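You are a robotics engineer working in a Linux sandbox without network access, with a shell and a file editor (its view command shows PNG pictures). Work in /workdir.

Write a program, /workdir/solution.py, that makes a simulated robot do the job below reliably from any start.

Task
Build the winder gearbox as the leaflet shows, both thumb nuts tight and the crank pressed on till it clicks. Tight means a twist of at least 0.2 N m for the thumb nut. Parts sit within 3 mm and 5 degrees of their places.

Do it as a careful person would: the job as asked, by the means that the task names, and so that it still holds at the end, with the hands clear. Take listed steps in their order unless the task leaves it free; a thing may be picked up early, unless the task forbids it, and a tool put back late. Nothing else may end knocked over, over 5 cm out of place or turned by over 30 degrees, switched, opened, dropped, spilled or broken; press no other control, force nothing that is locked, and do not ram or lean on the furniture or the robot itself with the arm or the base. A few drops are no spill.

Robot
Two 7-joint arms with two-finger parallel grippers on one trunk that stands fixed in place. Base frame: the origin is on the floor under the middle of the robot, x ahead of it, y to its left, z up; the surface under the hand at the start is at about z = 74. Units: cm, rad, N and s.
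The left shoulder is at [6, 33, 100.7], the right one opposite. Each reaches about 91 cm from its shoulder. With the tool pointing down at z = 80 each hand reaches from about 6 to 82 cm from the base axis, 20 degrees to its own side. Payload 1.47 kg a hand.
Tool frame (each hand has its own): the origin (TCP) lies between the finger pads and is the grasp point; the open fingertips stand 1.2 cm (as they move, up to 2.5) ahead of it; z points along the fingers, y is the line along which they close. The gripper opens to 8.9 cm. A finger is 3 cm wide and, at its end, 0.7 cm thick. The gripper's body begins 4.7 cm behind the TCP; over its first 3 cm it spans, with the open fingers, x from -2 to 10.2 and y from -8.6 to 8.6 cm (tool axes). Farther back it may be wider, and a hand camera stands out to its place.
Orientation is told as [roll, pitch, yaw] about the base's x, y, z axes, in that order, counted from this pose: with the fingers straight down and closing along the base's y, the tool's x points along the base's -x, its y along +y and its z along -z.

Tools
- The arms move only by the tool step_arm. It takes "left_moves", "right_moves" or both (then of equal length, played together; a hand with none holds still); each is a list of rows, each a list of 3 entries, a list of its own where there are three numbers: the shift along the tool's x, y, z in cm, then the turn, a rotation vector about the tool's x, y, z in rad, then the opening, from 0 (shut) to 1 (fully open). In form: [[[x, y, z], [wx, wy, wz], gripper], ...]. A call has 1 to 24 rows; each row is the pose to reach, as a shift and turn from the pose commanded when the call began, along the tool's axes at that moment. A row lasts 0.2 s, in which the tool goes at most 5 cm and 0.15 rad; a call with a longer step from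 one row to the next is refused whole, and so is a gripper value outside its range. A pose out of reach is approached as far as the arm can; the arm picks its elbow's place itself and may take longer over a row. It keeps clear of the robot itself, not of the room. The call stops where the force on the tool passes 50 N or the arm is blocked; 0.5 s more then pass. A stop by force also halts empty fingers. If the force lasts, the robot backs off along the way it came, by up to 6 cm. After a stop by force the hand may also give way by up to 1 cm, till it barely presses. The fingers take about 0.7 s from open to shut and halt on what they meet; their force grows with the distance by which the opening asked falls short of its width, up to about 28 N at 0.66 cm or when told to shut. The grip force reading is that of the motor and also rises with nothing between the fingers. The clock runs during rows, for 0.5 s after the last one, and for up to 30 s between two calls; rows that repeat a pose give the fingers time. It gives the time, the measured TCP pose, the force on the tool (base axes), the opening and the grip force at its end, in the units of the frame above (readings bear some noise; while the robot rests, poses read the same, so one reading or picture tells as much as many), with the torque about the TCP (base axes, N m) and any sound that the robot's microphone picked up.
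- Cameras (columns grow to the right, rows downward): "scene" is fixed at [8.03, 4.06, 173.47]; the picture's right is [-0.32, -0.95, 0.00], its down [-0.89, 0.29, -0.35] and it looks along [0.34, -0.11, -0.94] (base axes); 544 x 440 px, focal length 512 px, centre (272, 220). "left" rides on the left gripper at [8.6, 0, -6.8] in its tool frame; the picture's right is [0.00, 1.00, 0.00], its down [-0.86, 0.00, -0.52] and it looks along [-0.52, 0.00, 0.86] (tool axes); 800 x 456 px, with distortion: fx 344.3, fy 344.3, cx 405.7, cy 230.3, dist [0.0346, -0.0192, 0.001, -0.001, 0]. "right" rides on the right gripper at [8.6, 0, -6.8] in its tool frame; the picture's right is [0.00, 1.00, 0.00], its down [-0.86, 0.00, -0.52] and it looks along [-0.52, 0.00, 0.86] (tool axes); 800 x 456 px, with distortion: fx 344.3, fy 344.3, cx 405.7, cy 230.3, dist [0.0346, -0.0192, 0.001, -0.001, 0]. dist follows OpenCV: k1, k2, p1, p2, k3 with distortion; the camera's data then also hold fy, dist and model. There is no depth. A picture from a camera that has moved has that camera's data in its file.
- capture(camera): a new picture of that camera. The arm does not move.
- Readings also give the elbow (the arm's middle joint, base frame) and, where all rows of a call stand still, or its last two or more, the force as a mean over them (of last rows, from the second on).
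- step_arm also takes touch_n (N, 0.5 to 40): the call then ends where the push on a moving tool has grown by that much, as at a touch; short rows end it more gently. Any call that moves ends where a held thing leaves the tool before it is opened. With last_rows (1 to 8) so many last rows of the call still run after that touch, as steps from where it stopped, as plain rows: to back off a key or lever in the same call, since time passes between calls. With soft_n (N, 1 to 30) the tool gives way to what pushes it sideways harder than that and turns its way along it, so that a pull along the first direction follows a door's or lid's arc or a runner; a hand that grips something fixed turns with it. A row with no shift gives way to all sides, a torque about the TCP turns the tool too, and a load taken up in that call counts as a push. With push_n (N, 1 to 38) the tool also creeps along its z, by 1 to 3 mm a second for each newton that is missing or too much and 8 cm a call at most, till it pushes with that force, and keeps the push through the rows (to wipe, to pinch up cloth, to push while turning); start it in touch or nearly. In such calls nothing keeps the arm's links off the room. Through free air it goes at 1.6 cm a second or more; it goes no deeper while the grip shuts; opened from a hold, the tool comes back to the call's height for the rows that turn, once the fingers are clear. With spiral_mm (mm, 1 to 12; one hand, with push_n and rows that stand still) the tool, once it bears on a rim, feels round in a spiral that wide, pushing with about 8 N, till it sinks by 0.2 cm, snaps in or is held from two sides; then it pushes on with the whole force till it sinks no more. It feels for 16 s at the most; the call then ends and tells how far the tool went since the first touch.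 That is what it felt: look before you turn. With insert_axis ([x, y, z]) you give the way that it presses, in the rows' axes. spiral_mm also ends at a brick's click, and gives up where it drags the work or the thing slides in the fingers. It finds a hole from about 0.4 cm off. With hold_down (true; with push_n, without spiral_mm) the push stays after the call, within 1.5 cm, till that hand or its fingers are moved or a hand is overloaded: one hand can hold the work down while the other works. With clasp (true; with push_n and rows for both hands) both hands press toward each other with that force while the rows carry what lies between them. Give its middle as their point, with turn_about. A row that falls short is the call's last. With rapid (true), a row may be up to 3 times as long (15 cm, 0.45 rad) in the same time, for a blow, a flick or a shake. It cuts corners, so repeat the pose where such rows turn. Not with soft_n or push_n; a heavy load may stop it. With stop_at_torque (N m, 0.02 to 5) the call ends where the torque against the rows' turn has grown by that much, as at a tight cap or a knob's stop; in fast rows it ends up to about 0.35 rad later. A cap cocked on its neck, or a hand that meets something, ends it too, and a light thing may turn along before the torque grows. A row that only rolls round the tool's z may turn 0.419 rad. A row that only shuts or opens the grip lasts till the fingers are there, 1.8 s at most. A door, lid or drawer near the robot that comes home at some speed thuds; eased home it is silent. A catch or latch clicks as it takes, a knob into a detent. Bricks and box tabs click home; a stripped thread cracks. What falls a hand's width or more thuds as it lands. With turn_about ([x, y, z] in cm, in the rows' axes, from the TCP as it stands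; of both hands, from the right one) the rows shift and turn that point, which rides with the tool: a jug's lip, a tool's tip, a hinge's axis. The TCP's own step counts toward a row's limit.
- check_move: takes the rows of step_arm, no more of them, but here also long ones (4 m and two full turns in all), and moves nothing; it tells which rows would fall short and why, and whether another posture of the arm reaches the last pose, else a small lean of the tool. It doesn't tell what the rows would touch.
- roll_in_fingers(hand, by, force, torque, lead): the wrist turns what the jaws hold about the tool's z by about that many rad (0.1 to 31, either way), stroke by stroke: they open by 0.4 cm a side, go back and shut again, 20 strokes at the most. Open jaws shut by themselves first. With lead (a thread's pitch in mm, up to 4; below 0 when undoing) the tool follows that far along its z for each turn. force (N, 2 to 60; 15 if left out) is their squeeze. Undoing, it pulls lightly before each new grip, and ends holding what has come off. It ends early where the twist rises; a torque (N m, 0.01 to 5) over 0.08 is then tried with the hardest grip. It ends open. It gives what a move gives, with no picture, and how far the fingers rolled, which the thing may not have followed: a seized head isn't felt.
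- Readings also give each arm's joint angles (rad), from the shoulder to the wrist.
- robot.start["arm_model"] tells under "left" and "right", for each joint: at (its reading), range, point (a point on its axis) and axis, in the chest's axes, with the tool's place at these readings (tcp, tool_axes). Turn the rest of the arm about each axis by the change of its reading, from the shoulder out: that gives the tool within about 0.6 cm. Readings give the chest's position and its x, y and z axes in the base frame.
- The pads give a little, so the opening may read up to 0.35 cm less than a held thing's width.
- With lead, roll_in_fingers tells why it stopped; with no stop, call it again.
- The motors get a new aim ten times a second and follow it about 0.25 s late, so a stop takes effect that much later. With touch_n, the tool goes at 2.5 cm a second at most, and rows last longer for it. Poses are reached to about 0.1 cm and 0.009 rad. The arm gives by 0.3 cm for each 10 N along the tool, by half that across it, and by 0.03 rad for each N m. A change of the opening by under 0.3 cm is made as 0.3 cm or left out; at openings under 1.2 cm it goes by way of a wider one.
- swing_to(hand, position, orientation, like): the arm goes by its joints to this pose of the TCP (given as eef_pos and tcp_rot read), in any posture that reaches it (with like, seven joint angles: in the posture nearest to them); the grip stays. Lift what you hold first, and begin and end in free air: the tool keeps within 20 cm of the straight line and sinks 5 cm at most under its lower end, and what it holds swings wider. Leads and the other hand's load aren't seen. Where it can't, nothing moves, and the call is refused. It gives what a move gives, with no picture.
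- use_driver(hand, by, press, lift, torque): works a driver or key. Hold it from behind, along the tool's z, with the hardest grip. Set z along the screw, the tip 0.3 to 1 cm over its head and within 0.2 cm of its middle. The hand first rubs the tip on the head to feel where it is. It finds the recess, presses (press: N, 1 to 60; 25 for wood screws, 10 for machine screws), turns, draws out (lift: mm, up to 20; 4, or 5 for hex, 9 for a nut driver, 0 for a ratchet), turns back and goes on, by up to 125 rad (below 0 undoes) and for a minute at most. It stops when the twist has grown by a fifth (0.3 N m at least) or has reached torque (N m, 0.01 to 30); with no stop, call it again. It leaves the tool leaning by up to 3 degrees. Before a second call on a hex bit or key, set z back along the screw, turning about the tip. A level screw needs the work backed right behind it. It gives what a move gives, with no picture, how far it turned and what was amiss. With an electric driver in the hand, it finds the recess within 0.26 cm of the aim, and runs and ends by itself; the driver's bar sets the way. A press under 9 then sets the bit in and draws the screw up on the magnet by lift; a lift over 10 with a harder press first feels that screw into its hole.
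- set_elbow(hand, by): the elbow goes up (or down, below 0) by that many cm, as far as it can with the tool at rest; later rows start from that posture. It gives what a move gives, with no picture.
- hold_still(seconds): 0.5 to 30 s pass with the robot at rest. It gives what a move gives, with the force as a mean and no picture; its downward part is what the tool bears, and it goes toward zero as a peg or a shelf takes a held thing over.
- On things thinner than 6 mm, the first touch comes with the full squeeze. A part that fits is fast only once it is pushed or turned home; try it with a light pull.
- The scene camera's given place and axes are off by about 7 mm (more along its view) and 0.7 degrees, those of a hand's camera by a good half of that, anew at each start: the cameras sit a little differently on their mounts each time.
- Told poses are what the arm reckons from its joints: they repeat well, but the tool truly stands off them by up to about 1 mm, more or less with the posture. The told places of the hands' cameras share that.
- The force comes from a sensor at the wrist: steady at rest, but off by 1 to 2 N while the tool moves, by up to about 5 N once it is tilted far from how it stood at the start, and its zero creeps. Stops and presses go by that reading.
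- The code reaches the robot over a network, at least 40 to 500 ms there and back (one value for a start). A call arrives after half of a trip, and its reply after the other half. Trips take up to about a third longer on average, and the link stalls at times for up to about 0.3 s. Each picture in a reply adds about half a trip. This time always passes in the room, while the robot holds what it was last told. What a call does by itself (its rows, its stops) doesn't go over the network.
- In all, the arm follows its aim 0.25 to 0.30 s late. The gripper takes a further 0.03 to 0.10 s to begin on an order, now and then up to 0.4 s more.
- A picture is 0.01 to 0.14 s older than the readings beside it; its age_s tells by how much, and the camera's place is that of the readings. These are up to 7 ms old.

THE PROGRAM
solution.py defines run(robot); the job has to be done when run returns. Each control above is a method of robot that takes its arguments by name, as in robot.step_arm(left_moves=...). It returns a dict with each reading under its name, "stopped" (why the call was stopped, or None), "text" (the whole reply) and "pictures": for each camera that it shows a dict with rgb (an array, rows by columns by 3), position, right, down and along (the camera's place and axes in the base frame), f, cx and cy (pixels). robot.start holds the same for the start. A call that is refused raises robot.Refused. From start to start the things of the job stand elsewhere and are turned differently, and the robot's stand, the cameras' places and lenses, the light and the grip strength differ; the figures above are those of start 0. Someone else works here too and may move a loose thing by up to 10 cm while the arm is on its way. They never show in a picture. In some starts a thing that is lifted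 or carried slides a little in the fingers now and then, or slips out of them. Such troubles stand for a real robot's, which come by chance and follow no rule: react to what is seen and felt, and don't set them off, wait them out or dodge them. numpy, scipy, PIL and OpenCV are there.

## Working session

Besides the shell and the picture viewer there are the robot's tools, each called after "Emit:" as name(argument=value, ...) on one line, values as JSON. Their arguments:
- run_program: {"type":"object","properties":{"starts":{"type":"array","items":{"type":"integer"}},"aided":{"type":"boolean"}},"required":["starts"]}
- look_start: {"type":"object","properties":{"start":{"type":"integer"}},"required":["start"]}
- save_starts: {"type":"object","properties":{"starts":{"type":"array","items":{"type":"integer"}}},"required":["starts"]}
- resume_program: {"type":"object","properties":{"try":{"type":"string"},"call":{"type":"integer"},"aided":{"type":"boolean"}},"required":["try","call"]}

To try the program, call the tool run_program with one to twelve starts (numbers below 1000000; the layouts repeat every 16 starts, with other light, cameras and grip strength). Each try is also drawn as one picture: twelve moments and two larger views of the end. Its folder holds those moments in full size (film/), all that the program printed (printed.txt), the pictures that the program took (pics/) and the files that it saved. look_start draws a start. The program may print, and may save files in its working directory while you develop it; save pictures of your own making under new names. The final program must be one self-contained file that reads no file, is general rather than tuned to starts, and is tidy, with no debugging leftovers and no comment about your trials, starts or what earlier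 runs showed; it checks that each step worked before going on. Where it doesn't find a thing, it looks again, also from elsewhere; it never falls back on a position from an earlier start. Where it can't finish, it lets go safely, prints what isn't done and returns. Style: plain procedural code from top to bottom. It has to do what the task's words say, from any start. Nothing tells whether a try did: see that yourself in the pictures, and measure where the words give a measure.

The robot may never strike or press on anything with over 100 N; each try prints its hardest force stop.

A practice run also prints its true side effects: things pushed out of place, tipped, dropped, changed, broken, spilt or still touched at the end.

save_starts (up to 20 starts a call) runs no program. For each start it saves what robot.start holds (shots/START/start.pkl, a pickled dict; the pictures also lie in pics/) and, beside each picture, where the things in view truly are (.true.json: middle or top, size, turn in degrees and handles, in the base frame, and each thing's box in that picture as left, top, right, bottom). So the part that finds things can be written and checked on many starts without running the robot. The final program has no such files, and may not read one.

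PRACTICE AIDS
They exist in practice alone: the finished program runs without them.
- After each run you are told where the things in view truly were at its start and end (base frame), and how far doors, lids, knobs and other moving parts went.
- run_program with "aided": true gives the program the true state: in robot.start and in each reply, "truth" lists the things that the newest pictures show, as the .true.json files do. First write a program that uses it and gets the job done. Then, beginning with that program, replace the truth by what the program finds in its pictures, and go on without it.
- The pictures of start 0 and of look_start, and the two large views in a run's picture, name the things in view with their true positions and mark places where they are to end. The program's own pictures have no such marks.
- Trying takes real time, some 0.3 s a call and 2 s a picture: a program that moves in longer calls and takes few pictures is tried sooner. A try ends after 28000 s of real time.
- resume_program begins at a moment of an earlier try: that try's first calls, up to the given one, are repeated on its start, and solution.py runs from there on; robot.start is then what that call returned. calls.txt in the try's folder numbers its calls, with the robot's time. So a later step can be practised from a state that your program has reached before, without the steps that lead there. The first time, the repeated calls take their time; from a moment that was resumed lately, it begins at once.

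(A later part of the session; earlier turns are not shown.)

```bash
cd /workdir; cat src/10_geometry.py src/20_shapes.py src/40_arm.py src/45_room.py
```

```text
"""Builds the winder gearbox: bearings, gears, spacers, plate, thumb nuts and crank."""
import itertools

import cv2
import numpy as np
from scipy.optimize import least_squares
from scipy.spatial import cKDTree
from scipy.spatial.transform import Rotation

# ---------------------------------------------------------------------------------------------
# Frames (4 x 4 matrices; cm and rad)
# ---------------------------------------------------------------------------------------------

UP = np.array([0.0, 0.0, 1.0])
FINGERS_DOWN = np.diag([-1.0, 1.0, -1.0])


def unit(v):
    return np.asarray(v, float) / max(np.linalg.norm(v), 1e-9)


def wrap(angle):
    return (angle + np.pi) % (2 * np.pi) - np.pi


def cross(a, b):
    return np.array([a[1] * b[2] - a[2] * b[1], a[2] * b[0] - a[0] * b[2], a[0] * b[1] - a[1] * b[0]])


def turn(rotvec):
    return cv2.Rodrigues(np.asarray(rotvec, float))[0]


def rotvec_of(R):
    return Rotation.from_matrix(R).as_rotvec()


def turn_between(a, b):
    """The shortest rotation that takes the unit vector a to the unit vector b."""
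    axis = cross(a, b)
    if np.linalg.norm(axis) < 1e-9 and a @ b < 0:
        return turn(np.pi * unit(cross(a, [0.6, 0.8, 0.1])))
    return turn(unit(axis) * np.arctan2(np.linalg.norm(axis), a @ b))


def angle_between(a, b):
    return np.arctan2(np.linalg.norm(cross(a, b)), a @ b)


def heading(v):
    return np.arctan2(v[1], v[0])


def level(angle):
    return np.array([np.cos(angle), np.sin(angle), 0.0])


def frame(place=(0, 0, 0), axes=None):
    T = np.eye(4)
    T[:3, 3] = place
    if axes is not None:
        T[:3, :3] = axes
    return T


def inverse(T):
    return frame(-T[:3, :3].T @ T[:3, 3], T[:3, :3].T)


def apply(T, points):
    return np.asarray(points, float) @ T[:3, :3].T + T[:3, 3]


def shifted(T, by):
    return frame(T[:3, 3] + by, T[:3, :3])


def turned(T, R, pivot):
    return frame(pivot + R @ (T[:3, 3] - pivot), R @ T[:3, :3])


def mean_pose(poses):
    poses = np.array(poses)
    return frame(poses[:, :3, 3].mean(0), Rotation.from_matrix(poses[:, :3, :3]).mean().as_matrix())


def tool_axes(yaw, lean=(0, 0, 0)):
    """Fingers down and turned by yaw, then leaned by a level rotation vector."""
    return turn(lean) @ turn(UP * yaw) @ FINGERS_DOWN


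def yaw_and_lean(axes):
    lean = turn_between(UP, -axes[:, 2])
    return heading((lean.T @ axes @ FINGERS_DOWN)[:, 0]), rotvec_of(lean)


# ---------------------------------------------------------------------------------------------
# The parts. Each has its origin in the middle of its underside and its axis along z.
# ---------------------------------------------------------------------------------------------

TABLE_Z = 74.0
SEAT_PITCH, STUD_PITCH = 3.63, 8.26
SOLE_TOP, BLOCK_TOP, STUD_TOP = 1.0, 2.0, 7.5
DOT_SIDE, DOT_TOP = -3.33, 1.03
GEARS = ("spool pinion", "double gear", "crank gear")
DISCS = ("bearing", "thumb nut")


def circle(radius, z, x=0.0, y=0.0, count=32):
    a = np.arange(count) * 2 * np.pi / count
    return np.c_[x + radius * np.cos(a), y + radius * np.sin(a), np.full(count, z)]


def drum(radius, z0, z1, x=0.0, bevel=0.0):
    rings = [circle(radius, z0 + bevel, x), circle(radius, z1 - bevel, x)]
    if bevel:
        rings += [circle(radius - bevel, z0, x), circle(radius - bevel, z1, x)]
    return np.vstack(rings)


def slab(length, width, corner, z0, z1):
    return np.vstack([circle(corner, z, sx * (length / 2 - corner), sy * (width / 2 - corner), 20)
                      for z in (z0, z1) for sx in (-1, 1) for sy in (-1, 1)])


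def wheel(count, tip, z0, z1):
    """A disc and its teeth, which run to a ridge at both ends."""
    root = tip - 0.45
    tooth = [(r, side * half, z) for r, half in ((root - 0.05, 0.19), (tip - 0.2, 0.15), (tip, 0.08))
             for side in (-1, 1) for z in (z0 + 0.15, z1 - 0.15)]
    tooth += [(r, 0.0, z) for r in (root, tip) for z in (z0, z1)]
    return [drum(root, z0, z1)] + [np.array(tooth) @ turn(UP * 2 * np.pi * k / count).T for k in range(count)]


def knurled(count, tip, height):
    rib = np.array([(r, side * half, z) for r, half in ((tip - 0.13, 0.14), (tip, 0.05)) for side in (-1, 1) for z in (0, height)])
    return [drum(tip - 0.09, 0, height)] + [rib @ turn(UP * 2 * np.pi * k / count).T for k in range(count)]


def shaft(length):
    return [drum(0.485, 0, length, bevel=0.1), drum(0.7, 0.9, 4.55)]


# Convex pieces whose union is the part.
PIECES = {
    "bearing": [drum(1.3, 0, 0.8)],
    "thumb nut": knurled(20, 1.4, 1.2),
    "spacer": [drum(0.8, 0, 4.0)],
    "spool pinion": shaft(6.05) + wheel(12, 1.38, 1.2, 2.2),
    "double gear": shaft(6.05) + wheel(24, 2.6, 1.2, 2.2) + wheel(12, 1.38, 2.1, 3.6),
    "crank gear": shaft(7.9) + wheel(24, 2.6, 2.45, 3.45),
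    "plate": [slab(18.8, 4.4, 1.0, 0, 0.9)],
    "crank": [drum(1.0, 0, 1.35, bevel=0.04),
              np.vstack([drum(radius, 1.24, 1.98, x, bevel=0.04) for radius, x in ((1.0, 0), (0.8, 4.2))]),
              drum(0.73, 1.8, 4.6, 4.2, bevel=0.12)],
}
# The same with smooth wheels.
BULK = dict(PIECES, **{"thumb nut": [drum(1.38, 0, 1.2)],
                       "spool pinion": shaft(6.05) + [drum(1.33, 1.2, 2.2)],
                       "double gear": shaft(6.05) + [drum(2.55, 1.2, 2.2), drum(1.33, 2.2, 3.6)],
                       "crank gear": shaft(7.9) + [drum(2.55, 2.45, 3.45)]})
COLOUR = {"bearing": "red", "thumb nut": "brass", "spacer": "white", "spool pinion": "yellow",
          "double gear": "teal", "crank gear": "orange", "plate": "purple", "crank": "orange"}
TEETH = {"thumb nut": 20, "spool pinion": 12, "double gear": 12, "crank gear": 24}

# The base's x runs from its CRANK end to its SPOOL end, its coloured dots lie toward -y.
SOLE = slab(21.95, 8.93, 0.5, 0, SOLE_TOP)
BLOCK = slab(18.8, 4.4, 1.0, SOLE_TOP, BLOCK_TOP)
STUDS = [drum(0.42, BLOCK_TOP, STUD_TOP, side * STUD_PITCH) for side in (-1, 1)]
DOTS = {"orange": -SEAT_PITCH, "teal": 0.0, "yellow": SEAT_PITCH}


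def body_of(kind):
    return np.vstack(BULK[kind])


def height_of(kind):
    return body_of(kind)[:, 2].max()


def fingertip(width):
    """How far the fingertips stand ahead of the TCP at this opening."""
    return np.sqrt(5.5 ** 2 - (width / 2 - 0.93) ** 2) - 2.99


def gripper_boxes(width):
    """The gripper as boxes (lowest corner, highest corner) in the tool frame, fingers first."""
    tip, y = fingertip(width), width / 2
    half = [((-1.5, y, tip - 4.1), (1.5, y + 0.7, tip)),
            ((-0.8, y, tip - 4.2), (0.8, y + 1.3, tip - 1.0)),
            ((-1.5, y + 0.1, -5.0), (1.5, y + 1.8, tip - 4.0)),
            ((-0.8, y + 1.0, -7.0), (0.8, y + 3.4, tip - 5.0)),
            ((-0.8, y + 2.0, -8.5), (0.8, min(y + 5.1, 8.7), tip - 6.2))]
    mirrored = [((lo[0], -hi[1], lo[2]), (hi[0], -lo[1], hi[2])) for lo, hi in half]
    body = [((-2.6, -5.2, -8.0), (2.6, 5.2, -4.7)), ((-3.9, -5.2, -17.0), (3.9, 5.2, -8.0)),
            ((-5.9, -1.8, -12.4), (-3.0, 1.8, -8.0)), ((7.0, -1.4, -10.2), (10.6, 1.4, -6.4)),
            ((3.0, -0.6, -13.0), (8.0, 0.6, -9.0))]
    return np.array(half + mirrored + body, float)


def box_corners(boxes):
    pick = np.array([(i, j, k) for i in (0, 1) for j in (0, 1) for k in (0, 1)])
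    return boxes[:, pick, np.arange(3)]


# ---------------------------------------------------------------------------------------------
# The arms' kinematics. Postures come in batches: one row of seven joint angles each.
# ---------------------------------------------------------------------------------------------

HANDS = ("left", "right")
OTHER = {"left": "right", "right": "left"}
SIDE = {"left": 1.0, "right": -1.0}
state = {}


def load_arms(start):
    state["arms"] = {}
    for hand in HANDS:
        told, chest = start["arm_model"][hand], np.array(start["chest position"])
        axes = np.array([unit(a) for a in told["axis"]])
        state["arms"][hand] = {
            "at": np.array(told["at"]), "range": np.array(told["range"]).T, "axes": axes,
            "points": np.array(told["point"]) + chest, "skews": np.array([np.cross(np.eye(3), a) for a in axes]),
            "tool": frame(told["tcp"] + chest, Rotation.from_matrix(np.array(told["tool_axes"]).T).as_matrix())}


def shoulder(hand):
    return state["arms"][hand]["points"][0]


def forward(hand, postures):
    """The joints' axes and points, and the tool's pose, for each posture."""
    arm = state["arms"][hand]
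    change = np.atleast_2d(postures) - arm["at"]
    R, t = np.tile(np.eye(3), (len(change), 1, 1)), np.zeros((len(change), 3))
    axes, points = [], []
    for axis, point, K, angle in zip(arm["axes"], arm["points"], arm["skews"], change.T[:, :, None, None]):
        axes.append(R @ axis)
        points.append(R @ point + t)
        R = R @ (np.eye(3) + np.sin(angle) * K + (1 - np.cos(angle)) * (K @ K))
        t = points[-1] - R @ point
    tools = np.tile(np.eye(4), (len(change), 1, 1))
    tools[:, :3, :3], tools[:, :3, 3] = R @ arm["tool"][:3, :3], R @ arm["tool"][:3, 3] + t
    return np.stack(axes, 1), np.stack(points, 1), tools


def solve(hand, goals, postures, swivels=None, rounds=25):
    """Postures near the given ones that reach the goals, and which of them do. A swivel is the slope
    of the elbow's axis: 0 with the elbow upright, above 0 with the elbow leaning to the right."""
    low, high = state["arms"][hand]["range"]
    goals, q = np.reshape(goals, (-1, 4, 4)), np.array(np.atleast_2d(postures), float)
    for _ in range(rounds):
        axes, points, tools = forward(hand, q)
        twist = Rotation.from_matrix(goals[:, :3, :3] @ tools[:, :3, :3].transpose(0, 2, 1)).as_rotvec()
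        miss = np.c_[(goals[:, :3, 3] - tools[:, :3, 3]) / 30, twist]
        J = np.concatenate([np.cross(axes, tools[:, None, :3, 3] - points) / 30, axes], 2)
        if swivels is not None:
            miss = np.c_[miss, swivels - axes[:, 3, 2]]
            J = np.concatenate([J, np.cross(axes, axes[:, 3:4])[:, :, 2:] * (np.arange(7) < 3)[:, None]], 2)
        if np.abs(miss).max() < 1e-4:
            break
        step = (J @ np.linalg.solve(J.transpose(0, 2, 1) @ J + 1e-3 * np.eye(J.shape[2]), miss[:, :, None]))[:, :, 0]
        q += step / np.maximum(np.abs(step).max(1, keepdims=True) / 0.4, 1)
        q[:, 3] = np.maximum(q[:, 3], 0.3)
    q[:, 6] = wrap(q[:, 6])
    inside = ((q > low + 0.08) & (q < high - 0.08)).all(1) & (q[:, 3] > 0.62)
    return q, inside & (np.abs(miss).max(1) < 2e-3)


def follow(hand, postures, goals):
    """The postures in which the arm arrives when its tool goes straight to the goals, its joints moving least."""
    starts, goals = forward(hand, postures)[2], np.reshape(goals, (-1, 4, 4))
    twists = Rotation.from_matrix(goals[:, :3, :3] @ starts[:, :3, :3].transpose(0, 2, 1)).as_rotvec()
    for share in np.arange(1, 6) / 5:
        between = starts + share * (goals - starts)
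        between[:, :3, :3] = Rotation.from_rotvec(share * twists).as_matrix() @ starts[:, :3, :3]
        postures, reached = solve(hand, between, postures, None, 6)
    return postures, reached


def postures_for(hand, goals, swivels):
    """Elbow-up postures for the goals, and which of the goals can be reached."""
    goals = np.reshape(goals, (-1, 4, 4))
    arm = goals[:, :3, 3] - 17 * goals[:, :3, 2] - shoulder(hand)
    way = np.arctan2(arm[:, 1], arm[:, 0])
    far = np.clip((np.hypot(arm[:, 0], arm[:, 1]) - 40) / 30, -0.6, 1)
    upright = np.einsum("nij,nj->ni", np.array([turn_between(-z, UP) for z in goals[:, :3, 2]]), goals[:, :3, 0])
    spin = wrap(np.arctan2(upright[:, 1], upright[:, 0]) - way)
    guess = np.c_[-SIDE[hand] * way, 0.1 + 0.8 * far, 0 * way, 2.3 - 1.2 * far, 0 * way, 0.9 + 0 * way, SIDE[hand] * spin]
    q, _ = solve(hand, goals, guess, np.zeros(len(goals)), 12)
    return solve(hand, goals, q, np.broadcast_to(swivels, len(goals)))
# ---------------------------------------------------------------------------------------------
# The room as a map of heights, and what of the robot would touch it
# ---------------------------------------------------------------------------------------------

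MAP_CORNER, MAP_CELL, MAP_SIZE = np.array([5.0, -75.0]), 0.25, (440, 560)
MAP_X, MAP_Y = np.meshgrid(*[MAP_CORNER[k] + MAP_CELL * np.arange(MAP_SIZE[k]) for k in (0, 1)], indexing="ij")


def cells(points):
    index = np.round((points[..., :2] - MAP_CORNER) / MAP_CELL).astype(int)
    return np.clip(index[..., 0], 0, MAP_SIZE[0] - 1), np.clip(index[..., 1], 0, MAP_SIZE[1] - 1)


def footprint(points):
    hull = cv2.convexHull(np.round((points[:, :2] - MAP_CORNER) / MAP_CELL * 16)[:, ::-1].astype(np.int32))
    return cv2.fillConvexPoly(np.zeros(MAP_SIZE, np.uint8), hull, 1, cv2.LINE_8, 4)


def widened(image, by):
    size = 2 * int(round(by / MAP_CELL)) + 1
    return cv2.dilate(image, cv2.getStructuringElement(cv2.MORPH_ELLIPSE if by < 2.5 else cv2.MORPH_RECT, (size, size)))


def room_without(*left_out, clutter=True):
    """The heights of all that stands on the table, but for the parts given."""
    heights = np.maximum(state["tall"], state["clutter"] * clutter).astype(np.float32)
    shapes = [(part["pose"], BULK[part["kind"]]) for part in state["parts"]
              if part["pose"] is not None and not any(part is p for p in left_out)]
    if "base" in state:
        shapes.append((state["base"], [SOLE, BLOCK] + STUDS))
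    for T, pieces in shapes:
        for piece in pieces:
            points = apply(T, piece)
            heights = np.maximum(heights, footprint(points) * np.float32(points[:, 2].max()))
    return {0: heights}


def heights_at(room, points, margin):
    if margin not in room:
        room[margin] = widened(room[0], margin)
    return room[margin][cells(points)]


def gripper_points(width):
    """Points on the gripper's skin in the tool frame."""
    points = []
    for number, (low, high) in enumerate(gripper_boxes(width)):
        counts = np.ceil((high - low) / (0.75 if number in (0, 5) else 1.7)).astype(int) + 1
        grid = np.stack(np.meshgrid(*[np.linspace(*span) for span in zip(low, high, counts)]), -1).reshape(-1, 3)
        points.append(grid[(np.isclose(grid, low) | np.isclose(grid, high)).any(1)])
    return np.vstack(points)


def tools_clear(room, tools, points, margin, gap=0.12):
    """Which tool poses keep these points of the tool frame off the table, the wall and all things."""
    placed = points @ tools[:, :3, :3].transpose(0, 2, 1) + tools[:, None, :3, 3]
    floor = np.maximum(heights_at(room, placed, margin) + margin - 0.2, TABLE_Z + gap)
    return ((placed[..., 2] > floor) & (placed[..., 1] > state["wall"] + 1.0 + margin)).all(1)


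def arm_balls(hand, postures):
    """Balls that hold the arm from its elbow to its flange and, the last three, the gripper; and their radii."""
    axes, points, tools = forward(hand, postures)
    elbow, wrist, flange = points[:, 3], points[:, 5], points[:, 6]
    out, forearm = SIDE[hand] * axes[:, 3], -SIDE[hand] * axes[:, 4]
    balls = [elbow, elbow + 9 * out, wrist - 26 * forearm + 6 * out, wrist - 18 * forearm, wrist - 9 * forearm,
             wrist, wrist + 6.5 * SIDE[hand] * axes[:, 5], flange - 7 * tools[:, :3, 2], flange]
    balls += [tools[:, :3] @ point for point in ([0, 0, -9, 1], [8.8, 0, -8.3, 1], [0, 0, -1.5, 1])]
    return np.stack(balls, 1), np.array([6.5, 5.5, 5.5, 5.5, 5.5, 5.0, 4.8, 5.0, 4.5, 6.5, 3.0, 5.0])


def arm_clearance(room, hand, postures, other=None):
    """How far each posture keeps the arm from the room and from the other arm, parked or in the posture given."""
    balls, radii = arm_balls(hand, postures)
    others = arm_balls(OTHER[hand], state["parked"][OTHER[hand]] if other is None else other)[0]
    apart = (np.linalg.norm(balls[:, :, None] - others[:, None], axis=3) - radii).min(2)
    free = np.minimum(balls[..., 2] - np.maximum(heights_at(room, balls, 5.0), TABLE_Z), balls[..., 1] - state["wall"])
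    return np.minimum((apart - radii).min(1), (free - radii)[:, :-3].min(1))


def gap_to_wall(hand, postures):
    balls, radii = arm_balls(hand, postures)
    return (balls[..., 1] - radii)[:, :-3].min(1) - state["wall"]


def gap_to_gripper(points, width):
    """The least distance of points of the tool frame from the gripper."""
    low, high = gripper_boxes(width).transpose(1, 0, 2)
    points = np.reshape(points, (-1, 1, 3))
    return np.linalg.norm(np.maximum(np.maximum(low - points, points - high), 0), axis=2).min()
```

```bash
cd /workdir; for s in 33 35 36; do echo "=== $s"; awk '/CHECKPOINT 14/{f=1} f' runs/032_start$s/log.txt | awk '/FIT crank/{g=1} g' | head -36 | sed -E 's/ +q \[.*//' | cut -c1-250; done
```

```text
=== 33
FIT crank [-3.63  0.    8.  ] left
  #408 892s swin l [51.41, -7.82, 87.47] [-0.005, 0.0, -1.568] F [-0.1, -0.4, -0.2] Mz -0.01 w 2.01
  view 72 left
   held was [-0.502  0.     3.038] [-0. -0. -1.] 3.141 tool-aim [ 0.031 -0.016  0.045]
     fit crank 0.79 [-0.448  0.005  3.038] [-0. -0. -1.] 3.141
     fit crank 0.93 [-0.495  0.007  3.134] [-0.04  -0.    -0.999] 3.141
   held now [-0.495  0.007  3.134] [-0.04  -0.    -0.999] 3.141
   base moves [0.075 0.079] -0.0
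  #410 894s step l [58.41, -7.72, 87.57] [0.002, -0.042, -1.571] F [0.1, -0.1, -0.3] Mz -0.02 w 2.01
  #411 895s step l [58.38, -7.64, 86.73] [0.002, -0.04, -1.571] F [0.1, -0.1, -0.3] Mz -0.01 w 2.01 {'touch_n': 4}
   goal [58.402 -7.641 85.112]
  #412 898s step l [58.44, -7.61, 85.32] [0.004, -0.038, -1.571] F [0.4, 1.0, 2.2] Mz -0.02 w 2.01 {'touch_n': 3}
  #413 901s step l [58.48, -7.82, 85.26] [0.002, -0.045, -1.573] F [-2.6, 2.9, 12.2] Mz -0.04 w 2.01 {'touch_n': 24}
  #414 902s step l [58.48, -7.81, 85.26] [0.003, -0.047, -1.573] F [-1.9, 1.8, 11.9] Mz -0.03 w 2.01
  #415 904s step l [58.45, -7.81, 85.26] [0.003, -0.047, -1.573] F [0.2, 0.0, 0.1] Mz -0.01 w 3.28
  #416 905s step l [58.39, -7.63, 86.71] [0.0, -0.04, -1.573] F [0.2, -0.1, -0.3] Mz -0.02 w 3.28
  #417 906s step l [58.41, -7.66, 86.71] [0.0, -0.04, -1.573] F [0.2, -0.2, -0.1] Mz -0.02 w 0.0
  #418 907s step l [58.39, -8.34, 86.7] [-0.002, 0.0, -1.564] F [0.0, -0.4, 0.0] Mz -0.01 w 0.0
  #419 908s step l [58.4, -8.28, 87.12] [0.0, 0.0, -1.564] F [0.2, 0.0, -0.1] Mz -0.01 w 0.0 {'touch_n': 4}
  #420 910s step l [58.45, -8.3, 86.57] [-0.002, 0.0, -1.564] F [0.1, -0.1, 0.6] Mz -0.01 w 0.0 {'touch_n': 3} stopped in row 9 (left hand): the force on the tool changed by as much as was asked
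  #421 915s step l [58.61, -8.29, 86.53] [0.007, -0.003, -1.564] F [-6.1, 5.7, 20.9] Mz -0.02 w 0.0 {'touch_n': 28}
  #422 916s step l [58.56, -8.28, 86.56] [0.002, -0.002, -1.564] F [-1.4, 1.9, 8.4] Mz -0.02 w 0.0
  #423 917s step l [58.44, -8.31, 86.56] [0.004, -0.002, -1.562] F [-0.4, 1.4, 8.0] Mz -0.01 w 0.0
  #424 918s step l [58.32, -8.29, 86.55] [-0.002, 0.0, -1.564] F [0.4, 0.0, 0.6] Mz -0.01 w 0.0 {'touch_n': 4}
  #425 919s step l [58.34, -8.31, 86.55] [-0.002, 0.0, -1.564] F [0.2, 0.1, 0.7] Mz -0.01 w 0.0 {'touch_n': 3} stopped in row 4 (left hand): the force on the tool changed by as much as was asked
  #426 924s step l [58.54, -8.33, 86.5] [0.005, 0.0, -1.569] F [-4.6, 5.8, 20.1] Mz -0.01 w 0.0 {'touch_n': 38}
  #427 925s step l [58.38, -8.29, 86.55] [0.0, 0.0, -1.571] F [0.2, 1.0, 6.2] Mz -0.01 w 0.0
  #428 926s step l [58.42, -8.27, 86.55] [0.0, 0.0, -1.571] F [-0.1, 0.4, 6.1] Mz -0.01 w 0.0
  #429 927s step l [58.34, -8.28, 86.57] [-0.005, 0.001, -1.571] F [0.3, 0.0, 0.6] Mz -0.01 w 0.0 {'touch_n': 4}
  #430 928s step l [58.39, -8.28, 86.56] [-0.005, 0.001, -1.571] F [0.2, 0.0, 0.5] Mz -0.01 w 0.0 {'touch_n': 3} stopped in row 5 (left hand): the force on the tool changed by as much as was asked
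>> Trouble: the crank is 0.2 cm off its height.
PICK crank [58.495 -8.287 82.2  ] [0. 0. 1.] -1.576 right fit (0, 0, 0.5) 8.7 2.09 [-0.  0.  0.]
  #431 932s swin l [33.0, 40.0, 104.05] [0.002, -0.004, -1.573] F [0.1, -0.4, 0.0] Mz -0.01 w 0.0
  #432 933s step r [32.99, -33.0, 103.96] [0.002, -0.003, 1.574] F [0.9, 0.1, -0.2] Mz 0.01 w 3.37
  #433 935s swin r [58.8, -8.72, 96.1] [0.0, -0.003, 2.089] F [0.2, 0.5, -0.4] Mz 0.03 w 3.37
  view 73 right
=== 35
FIT crank [-3.63  0.    8.  ] right
  #467 1053s swin r [51.56, -2.76, 87.4] [0.0, 0.002, -1.571] F [-0.1, 0.2, 0.2] Mz -0.03 w 2.0
  view 83 right
   held was [-0.513  0.     2.991] [ 0.002 -0.    -1.   ] 3.14 tool-aim [ 0.029  0.051 -0.026]
     fit crank 0.44 [-0.591  0.192  2.991] [ 0.002  0.    -1.   ] 3.139
     fit crank 0.61 [0.189 0.185 2.297] [-0.218  0.    -0.976] 3.139
     fit crank 0.6 [-0.18   0.2    2.658] [-0.147 -0.    -0.989] 3.139
     fit crank 0.62 [0.083 0.193 2.388] [-0.197  0.    -0.98 ] 3.139
     fit crank 0.47 [-0.668  0.197  3.097] [-0.01  0.   -1.  ] 3.139
     fit crank 0.71 [0.57  0.169 1.914] [-0.294  0.001 -0.956] 3.138
   held now [0.57  0.169 1.914] [-0.294  0.001 -0.956] 3.138
   base moves [-0.055  0.011] 0.0004
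  #469 1055s step r [58.25, -3.27, 86.36] [0.002, -0.302, -1.572] F [0.0, 0.3, 0.5] Mz -0.05 w 2.0
  #470 1056s step r [58.33, -3.26, 86.11] [0.002, -0.3, -1.573] F [-0.1, 0.0, 0.5] Mz -0.04 w 2.0 {'touch_n': 4} stopped in row 2 (right hand): the force on the tool changed by as much as was asked
   goal [58.333 -3.266 83.997]
  #471 1058s step r [58.3, -3.27, 86.11] [0.002, -0.3, -1.573] F [0.0, 0.1, 0.5] Mz -0.05 w 2.0 {'touch_n': 3} stopped in row 4 (right hand): the force on the tool changed by as much as was asked
  #472 1064s step r [58.39, -3.35, 86.12] [0.003, -0.298, -1.574] F [-0.5, 0.2, 4.2] Mz -0.04 w 2.0 {'push_n': 3.5}
  #473 1065s step r [58.33, -3.36, 86.11] [0.002, -0.3, -1.572] F [-0.1, 0.1, 1.0] Mz -0.04 w 2.0 {'touch_n': 3} stopped in row 4 (right hand): the force on the tool changed by as much as was asked
  #474 1071s step r [58.54, -4.0, 84.09] [0.009, -0.298, -1.576] F [1.1, -0.3, 4.1] Mz -0.02 w 2.0 {'push_n': 3.5}
  #475 1074s step r [58.58, -4.0, 84.04] [0.01, -0.299, -1.578] F [-3.8, -3.2, 16.6] Mz -0.04 w 2.0 {'touch_n': 24}
  #476 1075s step r [58.58, -3.99, 84.05] [0.01, -0.299, -1.578] F [-3.2, -2.9, 16.2] Mz -0.04 w 2.0
  #477 1076s step r [58.57, -3.96, 84.06] [0.01, -0.299, -1.578] F [-0.2, 0.2, 0.3] Mz -0.03 w 3.31
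  #478 1078s step r [58.34, -4.04, 86.51] [0.004, -0.302, -1.574] F [-0.2, 0.1, 0.5] Mz -0.04 w 3.31
  #479 1079s step r [58.37, -4.06, 86.5] [0.002, -0.298, -1.573] F [0.1, 0.0, 0.1] Mz -0.04 w 0.0
  #480 1080s step r [58.48, -3.3, 86.56] [-0.002, 0.002, -1.571] F [0.0, 0.2, 0.2] Mz -0.03 w 0.0
  #481 1082s step r [58.49, -3.36, 87.12] [-0.002, 0.002, -1.571] F [-0.3, 0.0, 0.2] Mz -0.03 w 0.0 {'touch_n': 4}
  #482 1084s step r [58.54, -3.32, 85.92] [-0.002, 0.002, -1.571] F [0.0, 0.3, 0.4] Mz -0.02 w 0.0 {'touch_n': 3}
  #483 1088s step r [58.65, -3.29, 85.63] [0.002, 0.003, -1.571] F [-2.6, -1.7, 10.9] Mz -0.02 w 0.0 {'touch_n': 28}
  #484 1089s step r [58.5, -3.37, 87.6] [-0.002, 0.002, -1.571] F [0.2, 0.2, 0.2] Mz -0.04 w 0.0
  #485 1090s step r [58.5, -3.36, 87.61] [-0.002, 0.002, -1.571] F [0.2, 0.0, 0.4] Mz -0.04 w 0.0
  #486 1091s step r [58.49, -3.36, 87.15] [-0.002, 0.002, -1.571] F [0.0, 0.3, 0.3] Mz -0.03 w 0.0 {'touch_n': 4}
  #487 1094s step r [58.56, -3.33, 85.96] [-0.002, 0.002, -1.571] F [0.2, -0.5, 0.3] Mz -0.03 w 0.0 {'touch_n': 3}
  #488 1098s step r [58.62, -3.25, 85.62] [0.003, 0.005, -1.571] F [-1.1, -1.0, 9.8] Mz -0.02 w 0.0 {'touch_n': 38}
  #489 1099s step r [58.51, -3.33, 87.63] [-0.002, 0.002, -1.572] F [0.2, 0.1, 0.5] Mz -0.03 w 0.0
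  #490 1100s step r [58.5, -3.32, 87.63] [-0.002, 0.002, -1.571] F [0.3, 0.0, 0.5] Mz -0.03 w 0.0
  #491 1101s step r [58.48, -3.34, 87.11] [-0.002, 0.002, -1.571] F [0.4, -0.3, 0.5] Mz -0.04 w 0.0 {'touch_n': 4}
=== 36
FIT crank [-3.63  0.    8.  ] left
  #439 959s swin l [46.3, -12.72, 87.37] [-0.002, 0.005, -1.583] F [0.7, 0.7, -0.1] Mz 0.0 w 2.0
  view 78 left
   held was [-0.517  0.     3.025] [ 0.001 -0.    -1.   ] -3.141 tool-aim [-0.078  0.029 -0.025]
     fit crank 0.75 [-0.451 -0.004  3.025] [ 0.001  0.    -1.   ] 3.141
     fit crank 0.97 [-0.421  0.002  3.054] [-0.062 -0.    -0.998] -3.141
   held now [-0.421  0.002  3.054] [-0.062 -0.    -0.998] -3.141
   base moves [-0.028 -0.064] 0.0022
  #441 960s step l [53.33, -12.79, 87.36] [0.0, -0.063, -1.583] F [1.0, 0.7, 0.3] Mz -0.01 w 2.0
  #442 961s step l [53.35, -12.79, 86.69] [0.0, -0.063, -1.583] F [0.6, 0.7, -0.1] Mz 0.0 w 2.0 {'touch_n': 4}
   goal [ 53.287 -12.796  85.022]
  #443 965s step l [53.3, -12.77, 85.22] [0.0, -0.059, -1.583] F [0.9, 1.7, 2.0] Mz 0.01 w 2.0 {'touch_n': 3}
  #444 968s step l [53.42, -12.88, 85.15] [0.003, -0.068, -1.583] F [-1.4, 3.6, 12.2] Mz -0.01 w 2.0 {'touch_n': 24}
  #445 969s step l [53.42, -12.88, 85.15] [0.003, -0.068, -1.583] F [-1.4, 3.5, 12.2] Mz -0.01 w 2.0
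  #446 970s step l [53.42, -12.96, 85.14] [0.003, -0.068, -1.583] F [0.6, 0.9, 0.1] Mz 0.0 w 3.28
  #447 971s step l [53.27, -12.77, 86.68] [-0.002, -0.061, -1.583] F [0.6, 0.9, 0.0] Mz 0.0 w 3.28
  #448 972s step l [53.29, -12.8, 86.69] [-0.002, -0.061, -1.583] F [0.6, 0.7, 0.2] Mz 0.0 w 0.0
  #449 974s step l [53.27, -13.4, 86.64] [0.002, 0.002, -1.583] F [0.6, 1.0, 0.1] Mz 0.0 w 0.0
  #450 975s step l [53.28, -13.43, 87.08] [0.002, 0.002, -1.582] F [0.6, 0.7, 0.1] Mz 0.01 w 0.0 {'touch_n': 4}
  #451 977s step l [53.31, -13.45, 86.55] [0.002, 0.002, -1.583] F [0.4, 0.7, 0.9] Mz 0.01 w 0.0 {'touch_n': 3} stopped in row 8 (left hand): the force on the tool changed by as much as was asked
  #452 982s step l [53.46, -13.49, 86.53] [0.009, 0.0, -1.581] F [-5.0, 7.3, 21.2] Mz 0.0 w 0.0 {'touch_n': 28}
  #453 983s step l [53.34, -13.46, 86.55] [0.006, 0.0, -1.581] F [0.1, 2.0, 7.8] Mz 0.01 w 0.0
  #454 984s step l [53.34, -13.47, 86.55] [-0.002, 0.0, -1.581] F [-0.1, 2.4, 8.1] Mz 0.0 w 0.0
  #455 985s step l [53.22, -13.43, 86.55] [-0.005, 0.002, -1.581] F [1.2, 0.7, 1.0] Mz 0.01 w 0.0 {'touch_n': 4}
  #456 986s step l [53.24, -13.43, 86.55] [-0.007, 0.002, -1.581] F [0.6, 0.6, 0.8] Mz 0.01 w 0.0 {'touch_n': 3} stopped in row 4 (left hand): the force on the tool changed by as much as was asked
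  #457 991s step l [53.41, -13.48, 86.5] [0.005, -0.003, -1.581] F [-2.8, 5.3, 20.2] Mz 0.01 w 0.0 {'touch_n': 38}
  #458 992s step l [53.3, -13.44, 86.53] [0.0, -0.002, -1.582] F [0.8, 0.9, 6.8] Mz 0.01 w 0.0
  #459 993s step l [53.3, -13.44, 86.53] [0.0, -0.002, -1.582] F [0.7, 0.8, 6.8] Mz 0.01 w 0.0
  #460 994s step l [53.2, -13.34, 86.59] [-0.003, 0.0, -1.581] F [0.8, 0.4, 1.0] Mz 0.01 w 0.0 {'touch_n': 4}
  #461 995s step l [53.28, -13.4, 86.53] [-0.003, 0.0, -1.581] F [0.8, 0.5, 0.8] Mz 0.01 w 0.0 {'touch_n': 3} stopped in row 5 (left hand): the force on the tool changed by as much as was asked
>> Trouble: the crank is 0.2 cm off its height.
  #462 996s step l [53.26, -13.39, 86.87] [-0.003, 0.0, -1.581] F [0.6, 1.0, -0.1] Mz 0.0 w 0.0
PICK crank [ 53.338 -13.423  82.2  ] [ 0. -0.  1.] -1.583 right fit (0, 0, 0.5) 8.4 2.08 [0. 0. 0.]
  #463 1001s swin l [32.98, 39.92, 104.04] [0.0, 0.0, -1.569] F [0.7, 0.6, 0.2] Mz 0.0 w 0.0
  #464 1002s step r [33.01, -33.04, 104.04] [-0.004, 0.002, 1.573] F [0.5, 0.5, -0.7] Mz 0.01 w 3.35
  #465 1004s swin r [53.68, -13.88, 96.22] [-0.002, -0.005, 2.082] F [0.4, 0.4, -0.7] Mz 0.0 w 3.35
```

```bash
cd /workdir; cat src/50_moves.py; cat work/wrap.py
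```

```text
# ---------------------------------------------------------------------------------------------
# Moving
# ---------------------------------------------------------------------------------------------

OPEN = 8.9
SWIVELS = {"left": (0.0, 0.2, -0.2, 0.4, -0.4), "right": (-0.1, -0.25, -0.4, -0.55, 0.1, 0.3)}
PARKED = {"left": frame((33, 40, 104), tool_axes(-np.pi / 2)), "right": frame((33, -33, 104), tool_axes(np.pi / 2))}


class Trouble(Exception):
    """A step did not work; another attempt may."""


class Refusal(Trouble):
    """The robot would not make a move."""


def call(control, hand, aim, /, **arguments):
    """Runs a control that moves one hand and keeps track of its commanded pose, which is known more
    finely than its joints read. Returns why the call stopped, if it did."""
    try:
        state["now"] = getattr(state["robot"], control)(**arguments)
    except state["robot"].Refused as refusal:
        raise Refusal(f"{control} was refused: {refusal}")
    stopped, before = state["now"]["stopped"], state["aim"][hand]
    state["heard"] += "".join(line for line in state["now"]["text"].splitlines() if line.startswith("heard"))
    if stopped and "touch_n" in arguments:
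        way = aim[:3, 3] - before[:3, 3]
        share = (tool(hand)[:3, 3] - before[:3, 3]) @ way / max(way @ way, 1e-6)
        aim = frame(before[:3, 3] + share * way, before[:3, :3] @ turn(share * rotvec_of(before[:3, :3].T @ aim[:3, :3])))
    elif "push_n" in arguments:
        aim = backed(aim, (aim[:3, 3] - tool(hand)[:3, 3]) @ aim[:3, 2])
    known = not stopped or "touch_n" in arguments
    state["aim"][hand] = aim if known and np.linalg.norm(aim[:3, 3] - tool(hand)[:3, 3]) < 0.8 else tool(hand)
    for holder in [h for h in state["held"] if opening(h) < 0.5]:
        part = state["held"].pop(holder)["part"]
        lose(part, tool(holder)[:3, 3])
        raise Trouble(f"the {part['kind']} has slipped out of the fingers")
    if stopped and "blocked" in stopped:
        raise Trouble(f"the {hand} arm was blocked")
    return stopped


def reading(hand, name):
    return np.array(state["now"][f"{hand}_{name}"], float)


def tool(hand):
    return frame(reading(hand, "eef_pos"), Rotation.from_euler("xyz", reading(hand, "tcp_rot")).as_matrix() @ FINGERS_DOWN)


def joints(hand):
    return reading(hand, "joint angles")


def opening(hand):
    return float(reading(hand, "grip_width"))


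def backed(T, by):
    return shifted(T, -by * T[:3, 2])


def play(hand, poses, **guards):
    """One row for each pose. Returns why it stopped, if it did."""
    now, then = gap_to_wall(hand, [joints(hand), follow(hand, joints(hand), poses[-1])[0][0]])
    if then < min(0.3, now - 0.2):
        raise Refusal(f"the {hand} arm would touch the wall")
    grip = float(np.clip((state["asked"][hand] + 0.05) / 8.95, 0, 1)) if state["asked"][hand] else 0.0
    steps = [inverse(state["aim"][hand]) @ T for T in poses]
    rows = [[T[:3, 3].tolist(), rotvec_of(T[:3, :3]).tolist(), grip] for T in steps]
    return call("step_arm", hand, poses[-1], **{hand + "_moves": rows}, **guards)


def rest(hand, rows=1, **guards):
    return play(hand, [state["aim"][hand]] * rows, **guards)


def set_fingers(hand, width):
    state["asked"][hand] = width
    rest(hand)


def glide(hand, goal, pace=3.0, **guards):
    """Goes straight to a pose, by about pace cm a row. Returns why it stopped, if it did."""
    start = state["aim"][hand]
    way = inverse(start) @ goal
    shift, twist = way[:3, 3], rotvec_of(way[:3, :3])
    count = int(np.clip(np.ceil(max(np.linalg.norm(shift) / pace, np.linalg.norm(twist) / 0.1)), 1, 24))
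    stopped = play(hand, [start @ frame(shift * k / count, turn(twist * k / count)) for k in range(1, count + 1)], **guards)
    if not stopped and np.linalg.norm((tool(hand) - goal)[:2, 3]) > 0.8:
        raise Trouble(f"the {hand} hand fell short of its goal")
    return stopped


def rise(hand, by):
    glide(hand, shifted(state["aim"][hand], UP * by), 2.0)


def pick_postures(room, hand, goals):
    """For each goal a posture that keeps the arm clear, and which goals have one."""
    goals = np.reshape(goals, (-1, 4, 4))
    postures, best = np.zeros((len(goals), 7)), np.full(len(goals), 0.8)
    wanted = np.linalg.norm(goals[:, :3, 3] - 17 * goals[:, :3, 2] - shoulder(hand), axis=1) < 78
    for swivel in SWIVELS[hand]:
        todo = np.flatnonzero(wanted & (best < 4.5))
        if len(todo):
            others, reached = postures_for(hand, goals[todo], swivel)
            clearance = arm_clearance(room, hand, others)
            better = reached & (clearance > best[todo] + 0.5)
            postures[todo[better]], best[todo[better]] = others[better], clearance[better]
    return postures, best > 1.0


def way_clear(room, hand, start, end, points, clearance):
    postures = np.linspace(start, end, 30)
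    tools = forward(hand, postures)[2]
    away = np.linalg.norm(tools[:, None, :3, 3] - tools[[0, -1], :3, 3], axis=2).min(1)
    return (arm_clearance(room, hand, postures, joints(OTHER[hand])).min() > clearance
            and tools_clear(room, tools[away > 0.7], points, 0.25).all()
            and tools_clear(room, tools[away > 4], points, 1.5, 1.5).all())


def plan_route(room, hand, start, end, points):
    """The postures to swing through: the end alone, or one or two higher ones before it."""
    clearance = min(1.0, arm_clearance(room, hand, [start, end], joints(OTHER[hand])).min() - 0.05)
    if way_clear(room, hand, start, end, points, clearance):
        return [end]
    seeds = np.repeat(np.linspace(start, end, 3), 3, 0)
    axes, _, tools = forward(hand, seeds)
    goals = [shifted(T, rise * (UP + 0.4 * unit(([40, 10 * SIDE[hand], 0] - T[:3, 3]) * [1, 1, 0])))
             for T, rise in zip(tools, (4, 10, 18) * 3)]
    stops = [start, end] + [np.array([0.45, 0.15, 0, 1.55, 0, 1.45, q[6]]) for q in (start, end)]
    for swivels in (axes[:, 3, 2], axes[:, 3, 2] + 0.3 * SIDE[hand]):
        postures, reached = solve(hand, goals, seeds, swivels)
        stops += list(postures[reached])
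    between = range(2, len(stops))
    routes = [(0, a, 1) for a in between] + [(0, a, b, 1) for a in between for b in between if a != b]
    legs = {}
    for route in sorted(routes, key=lambda r: (np.linalg.norm(np.diff([stops[k] for k in r], axis=0), axis=1) + 0.7).sum()):
        for a, b in zip(route, route[1:]):
            if (a, b) not in legs:
                legs[a, b] = way_clear(room, hand, stops[a], stops[b], points, clearance)
            if not legs[a, b]:
                break
        else:
            return [stops[k] for k in route[1:]]
    raise Trouble(f"the {hand} hand has no clear way")


def swing(hand, goal, posture, halvings=3):
    """Goes by the joints to a pose; by halves where the way is long or is refused."""
    start = joints(hand)
    if np.abs(posture - start).max() < 2.8:
        angles = Rotation.from_matrix(goal[:3, :3] @ FINGERS_DOWN).as_euler("xyz")
        try:
            stopped = call("swing_to", hand, goal, hand=hand, position=goal[:3, 3].tolist(), orientation=angles.tolist(),
                           like=posture.tolist())
        except Refusal:
            if halvings == 0:
                raise
        else:
            if stopped:
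                raise Trouble(f"the {hand} hand was stopped on its way")
            return
    middle = (start + posture) / 2
    swing(hand, forward(hand, middle)[2][0], middle, max(halvings - 1, 0))
    swing(hand, goal, posture, max(halvings - 1, 0))


def load_of(hand):
    """Points of what the hand holds, in the tool frame."""
    held = state["held"].get(hand)
    return apply(held["pose"], body_of(held["part"]["kind"])[::3]) if held else np.zeros((0, 3))


def travel(hand, goal, posture=None):
    """Swings the hand to a pose by a way that is clear."""
    room = room_without()
    if posture is None:
        postures, found = pick_postures(room, hand, goal)
        if not found[0]:
            raise Trouble(f"the {hand} hand cannot reach its goal")
        posture = postures[0]
    route = plan_route(room, hand, joints(hand), posture, np.vstack([gripper_points(opening(hand)), load_of(hand)]))
    for posture, T in zip(route, list(forward(hand, route)[2][:-1]) + [goal]):
        swing(hand, T, posture)


def park(hand):
    if np.linalg.norm(tool(hand)[:3, 3] - PARKED[hand][:3, 3]) > 3:
        travel(hand, PARKED[hand], state["parked"][hand])


def look(hand):
    """A picture by the hand's camera, whose told place also gives the tool's pose more finely than its reading."""
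    picture = state["robot"].capture(camera=hand)["pictures"][hand]
    view = make_view(picture, state["correction"][hand], state["balance"][hand], tool(hand), opening(hand))
    state["mounts"][hand].append(inverse(tool(hand)) @ view["told"])
    view["tool"] = view["told"] @ inverse(mean_pose(state["mounts"][hand]))
    return view
# ---- development wrapper: logs, pictures, checkpoints ----
import pickle, time as _time, traceback
np.set_printoptions(precision=3, suppress=True, linewidth=220)
LOG = open('log.txt', 'w'); CALLS = [0]; VIEWS = [0]
def note(*a):
    print(*a, file=LOG, flush=True)
class Spy:
    def __init__(s, robot): s.r = robot; s.Refused = robot.Refused; s.start = robot.start
    def __getattr__(s, name):
        def f(**kw):
            CALLS[0] += 1
            try: r = getattr(s.r, name)(**kw)
            except s.r.Refused as e:
                CALLS[0] -= 1; note('  %s REFUSED %s' % (name, e), {k: np.round(v, 3) if k != 'hand' else v for k, v in kw.items()} if name == 'swing_to' else ''); raise
            if name == 'capture':
                s.pic = r['pictures'][kw['camera']]; return r
            h = kw.get('hand') or ('left' if 'left_moves' in kw else 'right')
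            g = {k: v for k, v in kw.items() if k not in ('left_moves', 'right_moves', 'hand', 'position', 'orientation', 'like')}
            extra = ' | '.join(l for l in r['text'].split('\n') if l.strip() and not l.startswith(('left', 'right', 'chest', 'time', 'stopped')))
            if name == 'check_move': note('  check', r['text']); return r
            note('  #%d %.0fs %s %s' % (CALLS[0], r['time'], name[:4], h[0]), r[h + '_eef_pos'], r[h + '_tcp_rot'], 'F', r[h + '_wrist_force'], 'Mz', r[h + '_moment'][2], 'w', r[h + '_grip_width'], g or '', (r['stopped'] or '').split('; the commanded')[0], extra[:260], 'q', np.array(r[h + '_joint angles']))
            return r
        return f
_look = look
def look(hand):
    v = _look(hand); VIEWS[0] += 1; v['id'] = VIEWS[0]
    p = dict(state['robot'].pic); p['rgb'] = cv2.imencode('.png', p['rgb'])[1]
    pickle.dump((hand, p, state['correction'][hand], state['balance'][hand], v['tool'], v['width']), open('v%03d.pkl' % VIEWS[0], 'wb'))
    note('  view', VIEWS[0], hand)
    return v
def rel(T): return (T[:3, 3], T[:3, 2], round(float(heading(T[:3, 0])), 3))
def spy_on(name, before=None, after=None):
    f = globals()[name]
    def g(*a, **k):
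        b = before(*a, **k) if before else None
        r = f(*a, **k)
        if after: after(b, r, *a, **k)
        return r
    globals()[name] = g
spy_on('fit_in_view', None, lambda b, r, view, kind, T, *a, **k: note('     fit', kind, round(r[1], 2), *rel(inverse(view['tool']) @ r[0])))
spy_on('see_held', lambda h, v: note('   held was', *rel(state['held'][h]['pose']), 'tool-aim', (v['tool'] - state['aim'][h])[:3, 3]), lambda b, r, h, v: note('   held now', *rel(state['held'][h]['pose'])))
spy_on('move_base', lambda c: note('   base moves', (c @ state['base'] - state['base'])[:2, 3], round(rotvec_of(c[:3, :3])[2], 4)))
spy_on('pick_up', lambda p, g: note('PICK', p['kind'], *rel(p['pose']), g['hand'], g['sequel'], g['point'], round(g['cost'], 1), np.round(yaw_and_lean(g['tool'][:3, :3])[0], 2), yaw_and_lean(g['tool'][:3, :3])[1]))
spy_on('check_place', None, lambda b, r, p, v: note('   at', *rel(p['pose'])))
spy_on('bring_over', lambda h, p, e: note('FIT', state['held'][h]['part']['kind'], p, h), lambda b, r, *a: note('   goal', r[:3, 3]))
spy_on('feel_top', None, lambda b, r, *a, **k: note('   TOP off', round(r, 3)))
spy_on('put_down', lambda *a: note('PUT DOWN')); spy_on('hand_over', lambda *a: note('HAND OVER'))
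spy_on('candidates', None, lambda b, r, v, k, c, s: note('   candidates', k, [x.get('id') for x in v], [(round(float(a), 2), *middle_of(k, T).round(1).tolist(), round(float(T[2, 2]), 2)) for a, T in r[:max(3, c + 1)]]))
spy_on('search', lambda k: lost_parts() and note('SEARCH', [p['kind'] for p in lost_parts()]))
def checkpoint(name):
    pickle.dump(({k: v for k, v in state.items() if k not in ('robot', 'now')}, CALLS[0], VIEWS[0]), open('ck_%s.pkl' % name, 'wb'))
    note('CHECKPOINT', name, 'call', CALLS[0])
def restore(robot, path):
    s, CALLS[0], VIEWS[0] = pickle.load(open(path, 'rb')); state.update(s); state.update(robot=robot, now=robot.start); state.setdefault('denied', []); [p.setdefault('tried', []) for p in state['parts']]
def tell_parts():
    for p in state['parts']:
        T = p['pose']
        note('   ', p['kind'], None if T is None else (apply(T, (body_of(p['kind']).min(0) + body_of(p['kind']).max(0)) / 2), round(np.degrees(np.arccos(min(1, T[2, 2]))))))
```

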